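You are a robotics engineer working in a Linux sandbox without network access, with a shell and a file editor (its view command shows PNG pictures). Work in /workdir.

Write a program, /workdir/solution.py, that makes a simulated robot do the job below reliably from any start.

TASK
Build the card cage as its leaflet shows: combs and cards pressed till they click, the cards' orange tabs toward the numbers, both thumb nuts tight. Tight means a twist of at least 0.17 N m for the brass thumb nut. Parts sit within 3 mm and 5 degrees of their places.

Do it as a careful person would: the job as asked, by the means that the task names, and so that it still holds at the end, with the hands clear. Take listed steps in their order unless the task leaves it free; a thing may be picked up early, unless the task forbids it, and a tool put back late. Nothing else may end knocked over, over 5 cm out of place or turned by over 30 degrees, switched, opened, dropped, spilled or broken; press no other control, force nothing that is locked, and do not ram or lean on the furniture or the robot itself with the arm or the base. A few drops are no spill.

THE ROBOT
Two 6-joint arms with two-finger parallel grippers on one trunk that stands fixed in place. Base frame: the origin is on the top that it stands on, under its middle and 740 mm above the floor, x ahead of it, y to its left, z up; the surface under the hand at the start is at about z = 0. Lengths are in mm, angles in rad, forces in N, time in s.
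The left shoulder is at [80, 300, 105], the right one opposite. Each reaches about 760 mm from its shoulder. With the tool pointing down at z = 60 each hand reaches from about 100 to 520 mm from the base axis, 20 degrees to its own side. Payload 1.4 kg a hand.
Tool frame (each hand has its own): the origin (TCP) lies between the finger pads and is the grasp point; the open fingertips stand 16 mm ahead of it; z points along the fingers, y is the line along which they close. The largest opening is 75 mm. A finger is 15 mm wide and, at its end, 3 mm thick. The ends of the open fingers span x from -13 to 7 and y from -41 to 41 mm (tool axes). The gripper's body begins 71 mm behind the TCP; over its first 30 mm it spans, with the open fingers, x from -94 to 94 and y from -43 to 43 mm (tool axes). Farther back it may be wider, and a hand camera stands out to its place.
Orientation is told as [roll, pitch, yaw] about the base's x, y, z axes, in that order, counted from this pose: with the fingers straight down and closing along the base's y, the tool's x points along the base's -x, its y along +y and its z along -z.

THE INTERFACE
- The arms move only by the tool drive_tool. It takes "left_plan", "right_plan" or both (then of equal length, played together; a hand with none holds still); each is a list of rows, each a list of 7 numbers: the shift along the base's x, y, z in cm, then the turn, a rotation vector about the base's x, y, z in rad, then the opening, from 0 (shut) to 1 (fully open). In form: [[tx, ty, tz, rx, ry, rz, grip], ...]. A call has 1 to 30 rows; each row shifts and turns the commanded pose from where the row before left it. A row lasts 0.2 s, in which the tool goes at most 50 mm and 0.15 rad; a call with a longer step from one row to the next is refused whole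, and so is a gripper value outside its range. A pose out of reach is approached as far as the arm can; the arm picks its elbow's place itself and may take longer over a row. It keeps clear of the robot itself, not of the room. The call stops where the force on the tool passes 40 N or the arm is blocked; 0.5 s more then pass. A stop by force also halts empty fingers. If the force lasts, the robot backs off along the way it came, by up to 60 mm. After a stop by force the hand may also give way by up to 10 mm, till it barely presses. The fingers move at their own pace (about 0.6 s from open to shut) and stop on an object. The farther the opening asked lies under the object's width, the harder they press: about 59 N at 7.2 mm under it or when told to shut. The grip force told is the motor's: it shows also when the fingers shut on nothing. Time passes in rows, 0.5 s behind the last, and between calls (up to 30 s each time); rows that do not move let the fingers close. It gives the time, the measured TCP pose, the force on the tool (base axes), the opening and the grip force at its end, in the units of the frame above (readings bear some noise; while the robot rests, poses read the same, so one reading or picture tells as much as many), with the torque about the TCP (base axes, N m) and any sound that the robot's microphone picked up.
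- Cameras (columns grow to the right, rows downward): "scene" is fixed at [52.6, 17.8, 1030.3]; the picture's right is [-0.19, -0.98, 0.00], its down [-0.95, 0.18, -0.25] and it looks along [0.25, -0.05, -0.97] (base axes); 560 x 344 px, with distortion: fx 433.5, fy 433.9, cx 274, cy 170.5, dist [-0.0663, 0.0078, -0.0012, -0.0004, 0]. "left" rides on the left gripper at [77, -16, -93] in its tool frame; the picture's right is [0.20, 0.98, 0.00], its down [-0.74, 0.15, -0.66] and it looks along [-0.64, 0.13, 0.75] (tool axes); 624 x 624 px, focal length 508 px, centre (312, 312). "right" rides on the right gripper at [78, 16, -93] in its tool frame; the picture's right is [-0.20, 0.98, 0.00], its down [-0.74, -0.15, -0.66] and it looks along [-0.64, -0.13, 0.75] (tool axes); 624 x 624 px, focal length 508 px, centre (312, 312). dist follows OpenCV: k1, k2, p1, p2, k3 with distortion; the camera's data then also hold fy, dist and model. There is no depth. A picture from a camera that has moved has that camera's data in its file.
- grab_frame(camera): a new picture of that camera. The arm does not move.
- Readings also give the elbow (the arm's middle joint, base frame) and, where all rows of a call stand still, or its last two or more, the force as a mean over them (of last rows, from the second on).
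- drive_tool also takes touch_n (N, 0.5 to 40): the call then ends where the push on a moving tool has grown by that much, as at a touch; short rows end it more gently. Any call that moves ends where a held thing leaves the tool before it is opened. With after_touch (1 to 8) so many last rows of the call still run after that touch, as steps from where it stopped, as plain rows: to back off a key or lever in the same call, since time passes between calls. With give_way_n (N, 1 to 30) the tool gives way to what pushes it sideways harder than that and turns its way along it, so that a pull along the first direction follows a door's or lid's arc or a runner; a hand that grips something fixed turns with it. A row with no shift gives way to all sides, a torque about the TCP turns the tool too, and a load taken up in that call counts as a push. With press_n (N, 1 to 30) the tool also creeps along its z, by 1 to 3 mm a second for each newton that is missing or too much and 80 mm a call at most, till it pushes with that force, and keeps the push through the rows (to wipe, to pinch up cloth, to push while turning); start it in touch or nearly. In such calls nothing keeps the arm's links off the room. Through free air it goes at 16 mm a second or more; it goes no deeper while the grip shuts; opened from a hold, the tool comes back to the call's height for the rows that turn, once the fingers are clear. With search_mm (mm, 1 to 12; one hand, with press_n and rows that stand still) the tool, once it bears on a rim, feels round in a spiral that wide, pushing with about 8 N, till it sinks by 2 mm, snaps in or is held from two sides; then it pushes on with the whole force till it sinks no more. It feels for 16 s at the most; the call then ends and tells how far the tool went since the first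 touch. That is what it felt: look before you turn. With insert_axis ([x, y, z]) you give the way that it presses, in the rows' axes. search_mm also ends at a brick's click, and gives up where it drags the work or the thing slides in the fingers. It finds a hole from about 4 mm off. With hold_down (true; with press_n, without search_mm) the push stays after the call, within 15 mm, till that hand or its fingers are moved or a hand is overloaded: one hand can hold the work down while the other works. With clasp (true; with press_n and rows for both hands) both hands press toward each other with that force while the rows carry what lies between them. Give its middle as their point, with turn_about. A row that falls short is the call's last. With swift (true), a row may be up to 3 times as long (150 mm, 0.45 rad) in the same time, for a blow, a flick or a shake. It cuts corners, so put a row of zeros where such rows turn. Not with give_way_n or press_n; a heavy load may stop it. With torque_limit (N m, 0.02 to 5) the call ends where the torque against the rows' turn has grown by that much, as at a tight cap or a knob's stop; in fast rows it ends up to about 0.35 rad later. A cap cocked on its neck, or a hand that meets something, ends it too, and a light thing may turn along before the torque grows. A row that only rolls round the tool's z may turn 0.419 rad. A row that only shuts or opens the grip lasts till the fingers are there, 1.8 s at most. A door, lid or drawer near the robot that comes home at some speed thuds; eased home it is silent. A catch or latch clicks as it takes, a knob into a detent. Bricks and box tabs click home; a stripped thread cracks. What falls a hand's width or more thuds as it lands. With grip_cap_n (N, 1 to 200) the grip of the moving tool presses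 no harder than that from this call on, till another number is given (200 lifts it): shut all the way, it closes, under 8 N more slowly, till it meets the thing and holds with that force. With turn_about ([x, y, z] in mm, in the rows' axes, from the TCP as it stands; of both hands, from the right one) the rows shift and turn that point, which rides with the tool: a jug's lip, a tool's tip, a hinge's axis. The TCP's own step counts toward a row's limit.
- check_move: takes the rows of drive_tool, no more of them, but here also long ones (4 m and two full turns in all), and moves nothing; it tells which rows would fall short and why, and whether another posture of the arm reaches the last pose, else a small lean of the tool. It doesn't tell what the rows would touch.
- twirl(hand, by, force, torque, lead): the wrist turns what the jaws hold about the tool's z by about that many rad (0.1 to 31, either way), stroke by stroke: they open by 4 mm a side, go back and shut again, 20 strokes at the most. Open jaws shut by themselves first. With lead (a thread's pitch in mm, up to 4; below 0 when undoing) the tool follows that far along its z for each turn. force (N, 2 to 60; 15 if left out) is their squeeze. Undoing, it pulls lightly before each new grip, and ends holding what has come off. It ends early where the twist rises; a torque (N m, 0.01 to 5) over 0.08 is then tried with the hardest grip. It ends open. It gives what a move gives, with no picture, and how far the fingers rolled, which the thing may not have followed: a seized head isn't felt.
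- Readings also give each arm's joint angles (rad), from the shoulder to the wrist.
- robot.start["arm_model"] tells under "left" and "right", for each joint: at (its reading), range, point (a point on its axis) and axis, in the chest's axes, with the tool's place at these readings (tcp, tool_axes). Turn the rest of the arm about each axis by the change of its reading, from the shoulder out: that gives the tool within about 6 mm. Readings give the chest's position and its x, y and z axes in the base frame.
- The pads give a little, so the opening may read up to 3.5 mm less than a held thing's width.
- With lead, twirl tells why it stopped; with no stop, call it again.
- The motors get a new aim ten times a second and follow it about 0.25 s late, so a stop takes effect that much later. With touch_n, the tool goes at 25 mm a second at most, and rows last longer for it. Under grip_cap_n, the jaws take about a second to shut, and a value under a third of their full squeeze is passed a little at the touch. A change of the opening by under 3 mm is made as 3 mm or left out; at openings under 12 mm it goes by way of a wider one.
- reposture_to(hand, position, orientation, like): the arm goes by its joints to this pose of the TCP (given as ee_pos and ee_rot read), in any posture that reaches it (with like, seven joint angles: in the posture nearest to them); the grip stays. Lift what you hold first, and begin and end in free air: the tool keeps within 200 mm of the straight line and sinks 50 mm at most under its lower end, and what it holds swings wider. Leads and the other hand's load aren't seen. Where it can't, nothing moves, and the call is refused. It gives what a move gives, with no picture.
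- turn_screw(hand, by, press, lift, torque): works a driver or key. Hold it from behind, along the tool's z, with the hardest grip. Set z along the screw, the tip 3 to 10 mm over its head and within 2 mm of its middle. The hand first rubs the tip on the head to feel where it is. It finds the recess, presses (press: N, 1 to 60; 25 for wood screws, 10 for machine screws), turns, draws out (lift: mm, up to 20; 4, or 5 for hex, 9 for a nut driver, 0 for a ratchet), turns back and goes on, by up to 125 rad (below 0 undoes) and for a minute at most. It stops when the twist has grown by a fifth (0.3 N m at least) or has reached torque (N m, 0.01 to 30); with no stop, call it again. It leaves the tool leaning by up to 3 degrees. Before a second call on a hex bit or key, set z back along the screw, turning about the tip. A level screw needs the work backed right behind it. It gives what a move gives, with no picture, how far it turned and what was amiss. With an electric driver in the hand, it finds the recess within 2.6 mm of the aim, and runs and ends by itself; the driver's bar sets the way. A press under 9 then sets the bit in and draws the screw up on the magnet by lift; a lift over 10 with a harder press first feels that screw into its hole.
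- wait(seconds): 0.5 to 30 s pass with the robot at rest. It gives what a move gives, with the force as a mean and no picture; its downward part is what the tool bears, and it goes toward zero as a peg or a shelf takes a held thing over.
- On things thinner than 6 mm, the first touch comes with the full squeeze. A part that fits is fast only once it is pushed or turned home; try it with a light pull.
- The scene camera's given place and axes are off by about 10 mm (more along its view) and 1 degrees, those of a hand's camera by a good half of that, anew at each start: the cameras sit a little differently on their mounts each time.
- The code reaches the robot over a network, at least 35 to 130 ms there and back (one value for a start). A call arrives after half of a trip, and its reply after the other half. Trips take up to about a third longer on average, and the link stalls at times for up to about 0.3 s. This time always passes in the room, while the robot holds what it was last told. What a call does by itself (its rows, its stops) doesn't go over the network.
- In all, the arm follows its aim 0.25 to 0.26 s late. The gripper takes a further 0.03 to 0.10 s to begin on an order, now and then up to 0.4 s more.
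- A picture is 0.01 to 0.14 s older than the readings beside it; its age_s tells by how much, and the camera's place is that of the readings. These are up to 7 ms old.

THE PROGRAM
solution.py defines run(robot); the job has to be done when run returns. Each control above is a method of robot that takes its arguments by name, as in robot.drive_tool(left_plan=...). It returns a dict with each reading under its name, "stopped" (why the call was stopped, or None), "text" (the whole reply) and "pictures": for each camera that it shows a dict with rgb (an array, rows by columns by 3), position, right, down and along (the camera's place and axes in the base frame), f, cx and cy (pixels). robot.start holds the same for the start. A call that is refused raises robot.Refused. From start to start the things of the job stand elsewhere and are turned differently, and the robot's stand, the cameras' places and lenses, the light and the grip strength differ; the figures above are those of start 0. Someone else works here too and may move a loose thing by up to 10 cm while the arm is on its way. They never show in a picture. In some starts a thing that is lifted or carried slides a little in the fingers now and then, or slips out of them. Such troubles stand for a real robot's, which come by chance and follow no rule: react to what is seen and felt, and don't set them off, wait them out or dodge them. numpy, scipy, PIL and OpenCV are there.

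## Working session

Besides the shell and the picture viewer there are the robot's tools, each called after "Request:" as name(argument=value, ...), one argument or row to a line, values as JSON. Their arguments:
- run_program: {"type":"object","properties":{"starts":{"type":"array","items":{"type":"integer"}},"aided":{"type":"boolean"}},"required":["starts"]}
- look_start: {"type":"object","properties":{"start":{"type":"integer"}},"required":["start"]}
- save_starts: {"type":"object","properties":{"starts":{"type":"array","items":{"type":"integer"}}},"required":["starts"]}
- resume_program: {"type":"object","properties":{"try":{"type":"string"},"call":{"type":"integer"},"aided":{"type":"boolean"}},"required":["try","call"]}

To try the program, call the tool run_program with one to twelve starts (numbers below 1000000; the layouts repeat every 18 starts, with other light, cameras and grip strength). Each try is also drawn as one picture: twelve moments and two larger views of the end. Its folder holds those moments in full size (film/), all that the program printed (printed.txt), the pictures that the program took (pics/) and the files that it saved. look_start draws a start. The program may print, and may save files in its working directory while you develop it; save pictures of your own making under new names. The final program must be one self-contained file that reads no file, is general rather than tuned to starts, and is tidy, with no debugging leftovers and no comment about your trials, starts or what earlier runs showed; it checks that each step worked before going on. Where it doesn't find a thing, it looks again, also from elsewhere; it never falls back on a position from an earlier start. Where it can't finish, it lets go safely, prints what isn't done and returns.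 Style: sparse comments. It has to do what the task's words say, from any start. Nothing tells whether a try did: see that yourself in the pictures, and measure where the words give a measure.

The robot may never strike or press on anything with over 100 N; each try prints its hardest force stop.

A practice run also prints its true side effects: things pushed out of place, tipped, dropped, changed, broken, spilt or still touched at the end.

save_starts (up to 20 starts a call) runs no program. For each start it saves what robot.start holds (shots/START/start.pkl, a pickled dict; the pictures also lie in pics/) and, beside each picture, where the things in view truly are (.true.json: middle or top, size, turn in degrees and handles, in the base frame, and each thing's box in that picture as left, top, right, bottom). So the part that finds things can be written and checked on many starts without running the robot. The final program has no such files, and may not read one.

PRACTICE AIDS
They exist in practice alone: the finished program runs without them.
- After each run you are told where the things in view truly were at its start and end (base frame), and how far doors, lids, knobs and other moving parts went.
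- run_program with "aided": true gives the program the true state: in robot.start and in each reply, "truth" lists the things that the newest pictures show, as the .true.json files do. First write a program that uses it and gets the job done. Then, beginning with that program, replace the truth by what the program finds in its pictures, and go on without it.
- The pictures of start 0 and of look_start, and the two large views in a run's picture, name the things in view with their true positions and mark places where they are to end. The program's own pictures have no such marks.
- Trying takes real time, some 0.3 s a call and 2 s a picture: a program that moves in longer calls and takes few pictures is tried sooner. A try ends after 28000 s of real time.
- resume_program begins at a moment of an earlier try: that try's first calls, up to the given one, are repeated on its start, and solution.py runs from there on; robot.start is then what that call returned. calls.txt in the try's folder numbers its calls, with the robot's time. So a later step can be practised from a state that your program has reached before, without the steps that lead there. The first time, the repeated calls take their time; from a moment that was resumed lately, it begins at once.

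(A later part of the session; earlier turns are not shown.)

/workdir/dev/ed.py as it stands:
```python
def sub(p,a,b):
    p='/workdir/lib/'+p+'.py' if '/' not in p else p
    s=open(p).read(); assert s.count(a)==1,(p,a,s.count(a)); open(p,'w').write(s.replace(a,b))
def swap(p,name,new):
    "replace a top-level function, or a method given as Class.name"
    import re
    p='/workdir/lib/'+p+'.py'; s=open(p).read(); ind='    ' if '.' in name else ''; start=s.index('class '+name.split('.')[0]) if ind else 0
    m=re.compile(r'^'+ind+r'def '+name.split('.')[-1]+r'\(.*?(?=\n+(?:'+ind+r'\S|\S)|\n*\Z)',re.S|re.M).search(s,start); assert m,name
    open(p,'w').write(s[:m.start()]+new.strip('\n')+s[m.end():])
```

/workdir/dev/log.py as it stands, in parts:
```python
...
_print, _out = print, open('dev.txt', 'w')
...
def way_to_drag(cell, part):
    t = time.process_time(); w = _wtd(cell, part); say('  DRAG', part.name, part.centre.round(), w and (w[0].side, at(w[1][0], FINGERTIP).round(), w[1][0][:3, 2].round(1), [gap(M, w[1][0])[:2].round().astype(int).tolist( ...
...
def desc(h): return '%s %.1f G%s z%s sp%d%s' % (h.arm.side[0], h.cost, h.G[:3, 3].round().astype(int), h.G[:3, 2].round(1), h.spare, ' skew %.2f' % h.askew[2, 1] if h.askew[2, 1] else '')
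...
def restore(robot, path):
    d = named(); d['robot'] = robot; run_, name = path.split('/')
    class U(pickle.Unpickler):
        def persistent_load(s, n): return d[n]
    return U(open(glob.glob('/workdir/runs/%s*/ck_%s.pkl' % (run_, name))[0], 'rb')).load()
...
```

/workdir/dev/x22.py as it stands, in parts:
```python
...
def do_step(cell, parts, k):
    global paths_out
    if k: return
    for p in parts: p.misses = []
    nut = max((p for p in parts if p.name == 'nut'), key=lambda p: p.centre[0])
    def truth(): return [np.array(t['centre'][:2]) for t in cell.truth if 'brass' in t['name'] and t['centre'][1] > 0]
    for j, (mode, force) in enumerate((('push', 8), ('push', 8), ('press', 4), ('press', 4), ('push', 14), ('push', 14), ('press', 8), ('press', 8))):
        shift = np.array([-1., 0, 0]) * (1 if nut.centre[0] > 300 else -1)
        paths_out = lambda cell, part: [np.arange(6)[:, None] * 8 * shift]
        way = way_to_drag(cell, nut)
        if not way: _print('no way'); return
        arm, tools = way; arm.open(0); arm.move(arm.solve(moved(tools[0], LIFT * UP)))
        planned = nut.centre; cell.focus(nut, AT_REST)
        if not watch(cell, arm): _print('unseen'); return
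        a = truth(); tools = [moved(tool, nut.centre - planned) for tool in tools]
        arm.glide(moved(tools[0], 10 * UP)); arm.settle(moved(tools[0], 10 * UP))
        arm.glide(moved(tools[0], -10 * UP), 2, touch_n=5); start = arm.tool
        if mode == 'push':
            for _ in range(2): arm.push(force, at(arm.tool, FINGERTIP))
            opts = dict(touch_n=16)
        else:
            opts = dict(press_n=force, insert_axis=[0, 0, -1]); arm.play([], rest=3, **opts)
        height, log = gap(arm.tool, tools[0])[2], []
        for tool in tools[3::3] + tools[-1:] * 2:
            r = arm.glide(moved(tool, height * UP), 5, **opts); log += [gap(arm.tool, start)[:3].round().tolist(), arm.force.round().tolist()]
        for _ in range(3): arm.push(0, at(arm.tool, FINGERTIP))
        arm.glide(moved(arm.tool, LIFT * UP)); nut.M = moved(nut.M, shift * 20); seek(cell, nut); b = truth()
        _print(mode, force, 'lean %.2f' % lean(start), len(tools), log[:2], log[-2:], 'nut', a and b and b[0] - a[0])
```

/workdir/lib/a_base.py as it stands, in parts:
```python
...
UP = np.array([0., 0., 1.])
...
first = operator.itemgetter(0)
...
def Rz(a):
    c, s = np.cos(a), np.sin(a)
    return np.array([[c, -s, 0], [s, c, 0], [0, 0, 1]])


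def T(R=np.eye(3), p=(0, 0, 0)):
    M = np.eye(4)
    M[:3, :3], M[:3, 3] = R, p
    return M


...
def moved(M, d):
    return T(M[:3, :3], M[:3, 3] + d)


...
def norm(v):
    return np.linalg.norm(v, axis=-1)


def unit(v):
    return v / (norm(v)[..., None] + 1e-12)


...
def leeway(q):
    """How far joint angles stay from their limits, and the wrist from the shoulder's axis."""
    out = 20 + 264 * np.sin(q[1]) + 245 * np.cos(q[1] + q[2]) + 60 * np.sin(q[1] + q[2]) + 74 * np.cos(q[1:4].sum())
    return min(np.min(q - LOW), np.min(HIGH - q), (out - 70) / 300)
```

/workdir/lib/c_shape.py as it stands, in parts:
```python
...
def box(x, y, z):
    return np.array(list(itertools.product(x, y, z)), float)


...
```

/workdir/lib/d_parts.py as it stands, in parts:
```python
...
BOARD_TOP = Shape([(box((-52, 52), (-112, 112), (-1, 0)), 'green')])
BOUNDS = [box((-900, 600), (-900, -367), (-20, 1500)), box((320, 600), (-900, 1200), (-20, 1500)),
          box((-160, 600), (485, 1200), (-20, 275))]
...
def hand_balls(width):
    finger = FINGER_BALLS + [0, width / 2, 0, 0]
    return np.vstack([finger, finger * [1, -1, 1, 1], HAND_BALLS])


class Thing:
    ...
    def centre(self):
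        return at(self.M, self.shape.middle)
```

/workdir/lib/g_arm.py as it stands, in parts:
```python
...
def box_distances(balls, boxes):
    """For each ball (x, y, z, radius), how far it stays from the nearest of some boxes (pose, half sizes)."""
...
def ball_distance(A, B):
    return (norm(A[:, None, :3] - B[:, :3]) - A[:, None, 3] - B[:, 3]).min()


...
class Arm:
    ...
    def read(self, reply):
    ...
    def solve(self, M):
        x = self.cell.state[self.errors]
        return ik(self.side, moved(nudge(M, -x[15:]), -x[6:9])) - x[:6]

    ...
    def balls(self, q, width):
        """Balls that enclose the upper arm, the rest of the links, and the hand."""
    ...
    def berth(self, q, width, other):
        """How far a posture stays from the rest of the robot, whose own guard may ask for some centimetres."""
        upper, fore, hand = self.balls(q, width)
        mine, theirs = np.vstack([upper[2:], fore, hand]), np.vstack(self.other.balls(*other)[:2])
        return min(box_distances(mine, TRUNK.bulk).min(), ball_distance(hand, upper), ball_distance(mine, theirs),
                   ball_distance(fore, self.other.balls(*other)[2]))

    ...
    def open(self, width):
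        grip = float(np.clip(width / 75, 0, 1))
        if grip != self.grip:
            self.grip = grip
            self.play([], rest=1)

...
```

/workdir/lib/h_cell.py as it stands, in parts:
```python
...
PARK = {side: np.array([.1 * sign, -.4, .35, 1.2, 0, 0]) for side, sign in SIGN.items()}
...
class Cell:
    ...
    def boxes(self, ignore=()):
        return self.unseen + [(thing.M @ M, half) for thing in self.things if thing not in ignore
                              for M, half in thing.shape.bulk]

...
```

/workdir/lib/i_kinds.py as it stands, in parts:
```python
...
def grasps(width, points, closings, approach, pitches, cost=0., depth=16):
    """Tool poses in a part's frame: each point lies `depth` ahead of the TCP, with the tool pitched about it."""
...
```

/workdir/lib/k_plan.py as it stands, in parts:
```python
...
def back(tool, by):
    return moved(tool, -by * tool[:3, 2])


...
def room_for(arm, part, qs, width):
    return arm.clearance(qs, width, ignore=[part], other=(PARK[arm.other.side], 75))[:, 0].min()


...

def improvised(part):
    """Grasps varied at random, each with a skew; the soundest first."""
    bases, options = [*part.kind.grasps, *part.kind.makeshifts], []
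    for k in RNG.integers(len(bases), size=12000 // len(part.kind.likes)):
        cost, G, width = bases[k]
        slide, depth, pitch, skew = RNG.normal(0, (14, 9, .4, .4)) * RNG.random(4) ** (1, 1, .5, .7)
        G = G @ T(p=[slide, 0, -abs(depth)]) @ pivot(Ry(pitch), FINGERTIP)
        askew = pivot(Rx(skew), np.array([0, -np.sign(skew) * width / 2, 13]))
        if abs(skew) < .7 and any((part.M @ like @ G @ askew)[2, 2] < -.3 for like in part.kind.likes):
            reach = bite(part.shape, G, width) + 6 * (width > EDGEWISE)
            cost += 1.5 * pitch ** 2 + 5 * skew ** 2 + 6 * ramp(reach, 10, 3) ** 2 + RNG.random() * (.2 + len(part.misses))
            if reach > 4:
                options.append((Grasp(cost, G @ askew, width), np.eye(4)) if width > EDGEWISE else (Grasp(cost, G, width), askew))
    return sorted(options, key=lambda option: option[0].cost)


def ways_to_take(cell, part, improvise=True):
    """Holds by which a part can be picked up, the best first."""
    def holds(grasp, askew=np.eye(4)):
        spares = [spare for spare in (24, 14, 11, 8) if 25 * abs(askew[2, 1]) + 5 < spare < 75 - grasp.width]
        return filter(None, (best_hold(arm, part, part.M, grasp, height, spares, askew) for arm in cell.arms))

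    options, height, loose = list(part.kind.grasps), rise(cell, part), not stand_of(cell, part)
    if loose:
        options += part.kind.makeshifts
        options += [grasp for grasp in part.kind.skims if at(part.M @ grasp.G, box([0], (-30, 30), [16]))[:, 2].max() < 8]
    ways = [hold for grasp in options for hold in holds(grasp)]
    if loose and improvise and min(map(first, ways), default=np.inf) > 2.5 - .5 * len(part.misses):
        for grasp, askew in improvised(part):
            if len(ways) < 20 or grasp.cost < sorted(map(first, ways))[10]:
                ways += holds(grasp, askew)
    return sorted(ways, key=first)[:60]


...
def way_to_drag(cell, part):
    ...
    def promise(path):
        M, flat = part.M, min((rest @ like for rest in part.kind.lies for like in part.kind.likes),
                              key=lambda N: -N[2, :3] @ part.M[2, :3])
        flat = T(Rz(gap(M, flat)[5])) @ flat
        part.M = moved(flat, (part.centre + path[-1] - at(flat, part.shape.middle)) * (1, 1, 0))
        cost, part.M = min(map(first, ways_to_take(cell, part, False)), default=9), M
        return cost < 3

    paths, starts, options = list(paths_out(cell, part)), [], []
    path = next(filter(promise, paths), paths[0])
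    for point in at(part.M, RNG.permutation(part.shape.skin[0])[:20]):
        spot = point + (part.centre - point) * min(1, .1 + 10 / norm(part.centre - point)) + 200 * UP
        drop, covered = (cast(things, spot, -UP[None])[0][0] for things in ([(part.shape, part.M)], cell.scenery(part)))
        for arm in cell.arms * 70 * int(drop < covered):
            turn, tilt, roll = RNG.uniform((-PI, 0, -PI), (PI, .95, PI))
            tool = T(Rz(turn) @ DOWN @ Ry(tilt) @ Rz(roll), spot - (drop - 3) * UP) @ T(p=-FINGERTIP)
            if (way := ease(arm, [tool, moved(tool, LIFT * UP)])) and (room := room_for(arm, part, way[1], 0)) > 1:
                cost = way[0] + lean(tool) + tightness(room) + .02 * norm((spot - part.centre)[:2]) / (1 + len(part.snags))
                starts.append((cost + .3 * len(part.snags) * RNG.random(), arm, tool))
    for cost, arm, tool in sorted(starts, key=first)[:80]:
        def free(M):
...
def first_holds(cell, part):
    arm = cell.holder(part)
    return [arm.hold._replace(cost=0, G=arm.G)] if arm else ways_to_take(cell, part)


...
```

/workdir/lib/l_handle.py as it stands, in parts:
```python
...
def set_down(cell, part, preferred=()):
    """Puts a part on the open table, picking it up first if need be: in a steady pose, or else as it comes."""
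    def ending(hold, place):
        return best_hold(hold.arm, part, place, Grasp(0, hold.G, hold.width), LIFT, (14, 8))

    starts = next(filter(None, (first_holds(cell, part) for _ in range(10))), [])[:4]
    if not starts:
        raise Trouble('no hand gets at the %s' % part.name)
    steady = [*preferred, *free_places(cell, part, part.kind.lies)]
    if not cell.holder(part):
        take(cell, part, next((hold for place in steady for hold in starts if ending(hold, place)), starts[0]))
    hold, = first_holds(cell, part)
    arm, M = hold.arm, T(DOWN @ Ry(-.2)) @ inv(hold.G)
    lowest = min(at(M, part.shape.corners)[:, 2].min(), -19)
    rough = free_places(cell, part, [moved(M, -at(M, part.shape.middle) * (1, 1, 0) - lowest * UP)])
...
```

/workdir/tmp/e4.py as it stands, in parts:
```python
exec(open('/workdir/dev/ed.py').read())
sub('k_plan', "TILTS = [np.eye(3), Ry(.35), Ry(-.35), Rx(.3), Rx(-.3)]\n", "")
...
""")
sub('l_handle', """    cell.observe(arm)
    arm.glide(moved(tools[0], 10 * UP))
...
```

```bash
cd /workdir; cat > tmp/e5.py <<'EOF'
exec(open('/workdir/dev/ed.py').read())
sub('k_plan', """        spot = point + (part.centre - point) * min(1, .1 + 10 / norm(part.centre - point)) + 200 * UP
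""", """        spot = point + (part.centre - point) * min(1, .1 + 12 / norm(part.centre - point)) - 8 * unit(path[2]) + 200 * UP
""")
sub('k_plan', """def improvised(part):""", """def improvised(part, count):""")
sub('k_plan', "size=12000 // len(part.kind.likes)):", "size=count):")
sub('k_plan', """def ways_to_take(cell, part, improvise=True):
    \"\"\"Holds by which a part can be picked up, the best first.\"\"\"
""", """def ways_to_take(cell, part, effort=1):
    \"\"\"Holds by which a part can be picked up, the best first; where no usual one is good, it improvises.\"\"\"
""")
sub('k_plan', "if loose and improvise and min(", "if loose and min(")
sub('k_plan', "in improvised(part):", "in improvised(part, effort * 12000 // len(part.kind.likes)):")
sub('k_plan', "ways_to_take(cell, part, False)", "ways_to_take(cell, part, 0)")
sub('l_handle', """    starts = next(filter(None, (first_holds(cell, part) for _ in range(10))), [])[:4]
""", """    starts = (first_holds(cell, part) or ways_to_take(cell, part, len(part.kind.likes)))[:4]
""")
sub('d_parts', "(-900, -367)", "(-900, -368.5)")
EOF
python3 tmp/e5.py; sed -i "s/(('push', 8), ('push', 8), ('press', 4), ('press', 4), ('push', 14), ('push', 14), ('press', 8), ('press', 8))/(('push', 8), ('push', 8), ('press', 4), ('press', 4), ('push', 8), ('push', 8), ('press', 4), ('press', 4))/" dev/x22.py; LIMIT=900 ./mk dev/log.py dev/x22.py
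cat > dev/m7.py <<'EOF'
exec(open('/workdir/dev/fallen.py').read())
c,parts=restore(None,'043_start57/11')
for p in parts: p.misses=[]
for a in c.arms: a.q=PARK[a.side].copy(); a.width=75
p=min((p for p in parts if p.name=='nut'),key=lambda p:p.centre[0])
t=time.time(); W=ways_to_take(c,p,24); _print(len(W),'%.1fs'%(time.time()-t))
for h in W[:8]: _print(desc(h), round(h.arm.berth(h.arm.solve(p.M@h.G@h.askew),h.width+h.spare,(PARK['left'],75))))
t=time.time(); w=way_to_drag(c,p); _print('%.1fs'%(time.time()-t))
EOF
timeout 400 python3 dev/m7.py
```

```text
1 53.5s
r 6.1 G[ 8  8 17] z[-0.5 -0.5 -0.7] sp24 skew -0.01 21
  DRAG nut [ 144. -400.    6.] None cpu 2
2.2s
```

Request:
resume_program(
  try="043_start60",
  call=86,
  aided=true,
)

```text
start 60: the program ran to its end; ended at 313 s after 69 calls; force stops 0; side effects: none; picture: runs/049_start60/film.png
truly, at the start (base frame, mm): spacer pillar middle [303.0, -220.0, 38.0], turned -90.0 degrees; spacer pillar middle [303.0, -275.0, 38.0], turned -90.0 degrees; locking bar middle [204.0, -69.0, 13.0], turned -86.0 degrees; guide comb middle [306.0, -59.0, 18.0], turned -92.0 degrees; guide comb middle [250.0, -151.0, 18.0], turned -90.0 degrees; power card middle [418.0, -341.0, 37.0], turned -90.0 degrees; processor card middle [418.0, 129.0, 37.0], turned -90.0 degrees; memory card middle [418.0, 219.0, 37.0], turned -90.0 degrees; memory card middle [418.0, -251.0, 37.0], turned -90.0 degrees; video card middle [288.0, 139.0, 37.0], turned -90.0 degrees; sound card middle [418.0, 174.0, 37.0], turned -90.0 degrees; port card middle [418.0, -296.0, 37.0], turned -90.0 degrees; brass thumb nut middle [320.0, 86.0, 7.0], turned -90.0 degrees; brass thumb nut middle [153.0, -205.0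, 7.0], turned 100.0 degrees; scrap tray middle [398.0, 365.0, 11.0], turned -90.0 degrees; steel thumb nut middle [374.0, 524.0, 76.0], turned -90.0 degrees
truly, at the end (base frame, mm): spacer pillar middle [303.0, -220.0, 38.0], turned -90.0 degrees; spacer pillar middle [303.0, -275.0, 38.0], turned -90.0 degrees; locking bar middle [204.0, -69.0, 13.0], turned -86.0 degrees; guide comb middle [306.0, -59.0, 18.0], turned -92.0 degrees; guide comb middle [250.0, -151.0, 18.0], turned -90.0 degrees; power card middle [418.0, -341.0, 37.0], turned -90.0 degrees; processor card middle [418.0, 129.0, 37.0], turned -90.0 degrees; memory card middle [418.0, 219.0, 37.0], turned -90.0 degrees; memory card middle [418.0, -251.0, 37.0], turned -90.0 degrees; video card middle [288.0, 139.0, 37.0], turned -90.0 degrees; sound card middle [418.0, 174.0, 37.0], turned -90.0 degrees; port card middle [418.0, -296.0, 37.0], turned -90.0 degrees; brass thumb nut middle [305.0, 79.0, 12.0], turned -91.0 degrees; brass thumb nut middle [153.0, -205.0, 7.0], turned 100.0 degrees; scrap tray middle [398.0, 365.0, 11.0], turned -90.0 degrees; cooling fan middle [374.0, 580.0, 62.0], turned -90.0 degrees
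push 8 lean 0.01 6 [[-10.0, -0.0, -4.0], [6.0, 0.0, 8.0]] [[-31.0, -3.0, -6.0], [10.0, 1.0, 16.0]] nut [-36. -10.]
push 8 lean 0.00 6 [[23.0, -1.0, -0.0], [-2.0, 1.0, 0.0]] [[42.0, -0.0, -0.0], [-1.0, 0.0, 1.0]] nut [21.  3.]
no way
```

```bash
cd /workdir; cat > dev/m8.py <<'EOF'
exec(open('/workdir/dev/fallen.py').read())
c,parts=restore(None,'043_start57/11')
for p in parts: p.misses=[]
for a in c.arms: a.q=PARK[a.side].copy(); a.width=75
p=min((p for p in parts if p.name=='nut'),key=lambda p:p.centre[0]); arm=c.arms[1]
names=[t.name+str(k) for t in c.things if t is not p for k,_ in enumerate(t.shape.bulk)]; B=c.boxes([p]); names=['unseen']*len(c.unseen)+names
rows=[]
for pitch in np.arange(-1.1,1.3,.05):
  G=grasps(24.8, box([0],[0],[3]),[Y],-UP,(pitch,))[0].G
  for a in np.arange(0,360,3):
    tool=p.M@T(Rz(np.radians(a)))@G; q=arm.solve(tool)
    if leeway(q)<0: continue
    up,fore,hand=arm.balls(q,33); mine=np.vstack([up[2:],fore,hand])
    d=box_distances(mine,B); own=ball_distance(hand,up); fl=(hand[:,2]-hand[:,3]).min()
    if min(d.min(),own,fl+3)<-3: continue
    D=np.array([box_distances(mine,[b]) for b in B]); i,j=np.unravel_index(D.argmin(),D.shape)
    rows.append((min(D.min(),own),round(pitch,2),a,round(leeway(q),2),names[i],D.min().round(1),('fore%d'%(j-4)) if j<11 else hand_balls(33)[j-11].round().tolist(),'own %.0f floor %.1f'%(own,fl),tool[:3,2].round(2),tool[:3,0].round(2),[round(float(leeway(arm.solve(M))),2) for M in (back(tool,45),back(tool,25),moved(tool,40*UP))],room_for(arm,p,[arm.solve(back(tool,45))],33).round()))
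for r in sorted(rows,key=lambda r:-r[0])[:22]: _print(*r[1:])
EOF
timeout 300 python3 dev/m8.py
```

```text
0.75 45 0.41 stand1 1.3 [-80.0, 32.0, -82.0, 15.0] own 21 floor 2.9 [-0.48 -0.48 -0.73] [-0.52 -0.52  0.68] [0.29, 0.38, 0.3] 16.0
0.7 66 0.26 stand1 -0.1 [-80.0, 11.0, -82.0, 15.0] own 9 floor 2.9 [-0.26 -0.59 -0.77] [-0.31 -0.7   0.64] [0.33, 0.3, 0.26] 7.0
0.7 57 0.32 stand1 -0.6 [-80.0, 32.0, -82.0, 15.0] own 18 floor 2.9 [-0.35 -0.54 -0.77] [-0.42 -0.64  0.64] [0.32, 0.36, 0.32] 17.0
0.7 69 0.24 stand1 -0.7 [-80.0, -11.0, -82.0, 15.0] own 6 floor 2.9 [-0.23 -0.6  -0.77] [-0.27 -0.71  0.64] [0.31, 0.28, 0.24] 4.0
0.65 75 0.19 bench0 -0.9 [84.0, -14.0, -101.0, 29.0] own 1 floor 2.9 [-0.16 -0.58 -0.8 ] [-0.21 -0.77  0.6 ] [0.25, 0.22, 0.19] -4.0
0.65 78 0.17 bench0 -0.2 [84.0, -14.0, -101.0, 29.0] own -1 floor 2.9 [-0.13 -0.59 -0.8 ] [-0.17 -0.78  0.6 ] [0.22, 0.2, 0.17] -8.0
0.7 75 0.2 stand1 -1.2 [-80.0, -11.0, -82.0, 15.0] own 1 floor 2.9 [-0.17 -0.62 -0.77] [-0.2  -0.74  0.64] [0.26, 0.23, 0.2] -4.0
0.7 60 0.3 stand1 -1.4 [-80.0, 11.0, -82.0, 15.0] own 15 floor 2.9 [-0.32 -0.56 -0.77] [-0.38 -0.66  0.64] [0.33, 0.34, 0.3] 16.0
0.75 42 0.43 stand2 -1.6 [-80.0, -32.0, -82.0, 15.0] own 20 floor 2.9 [-0.51 -0.46 -0.73] [-0.54 -0.49  0.68] [0.28, 0.37, 0.29] 14.0
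0.65 72 0.21 bench0 -1.7 [84.0, -14.0, -101.0, 29.0] own 3 floor 2.9 [-0.19 -0.57 -0.8 ] [-0.25 -0.76  0.6 ] [0.27, 0.24, 0.21] -1.0
0.7 78 0.18 stand1 -1.8 [-80.0, -32.0, -82.0, 15.0] own -1 floor 2.9 [-0.13 -0.63 -0.77] [-0.16 -0.75  0.64] [0.24, 0.21, 0.18] -9.0
0.8 42 0.44 stand2 -2.2 [-80.0, -32.0, -82.0, 15.0] own 18 floor -1.4 [-0.53 -0.48 -0.7 ] [-0.52 -0.47  0.72] [0.27, 0.36, 0.28] 8.0
0.7 48 0.38 bench0 -2.2 [84.0, -14.0, -101.0, 29.0] own 24 floor 2.9 [-0.43 -0.48 -0.77] [-0.51 -0.57  0.64] [0.3, 0.39, 0.31] 19.0
0.7 72 0.22 stand1 -2.2 [-80.0, -11.0, -82.0, 15.0] own 3 floor 2.9 [-0.2  -0.61 -0.77] [-0.24 -0.73  0.64] [0.28, 0.26, 0.22] -0.0
0.7 63 0.28 stand1 -2.2 [-80.0, 11.0, -82.0, 15.0] own 11 floor 2.9 [-0.29 -0.57 -0.77] [-0.35 -0.68  0.64] [0.33, 0.32, 0.28] 12.0
0.8 45 0.42 stand0 -2.3 [-80.0, 32.0, -82.0, 15.0] own 18 floor -1.4 [-0.51 -0.51 -0.7 ] [-0.49 -0.49  0.72] [0.28, 0.37, 0.29] 10.0
0.65 69 0.23 bench0 -2.4 [84.0, -14.0, -101.0, 29.0] own 5 floor 2.9 [-0.22 -0.56 -0.8 ] [-0.29 -0.74  0.6 ] [0.29, 0.26, 0.23] 3.0
0.65 81 0.15 bench0 0.6 [84.0, -14.0, -101.0, 29.0] own -3 floor 2.9 [-0.09 -0.6  -0.8 ] [-0.13 -0.79  0.6 ] [0.2, 0.18, 0.15] -14.0
-0.65 252 0.13 bench0 -2.4 [-65.0, 31.0, -59.0, 15.0] own -3 floor 3.1 [-0.19 -0.57 -0.8 ] [ 0.25  0.76 -0.6 ] [0.09, 0.14, 0.13] -4.0
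0.7 51 0.36 stand1 -3.0 [-80.0, 32.0, -82.0, 15.0] own 25 floor 2.9 [-0.41 -0.5  -0.77] [-0.48 -0.6   0.64] [0.31, 0.4, 0.32] 21.0
```

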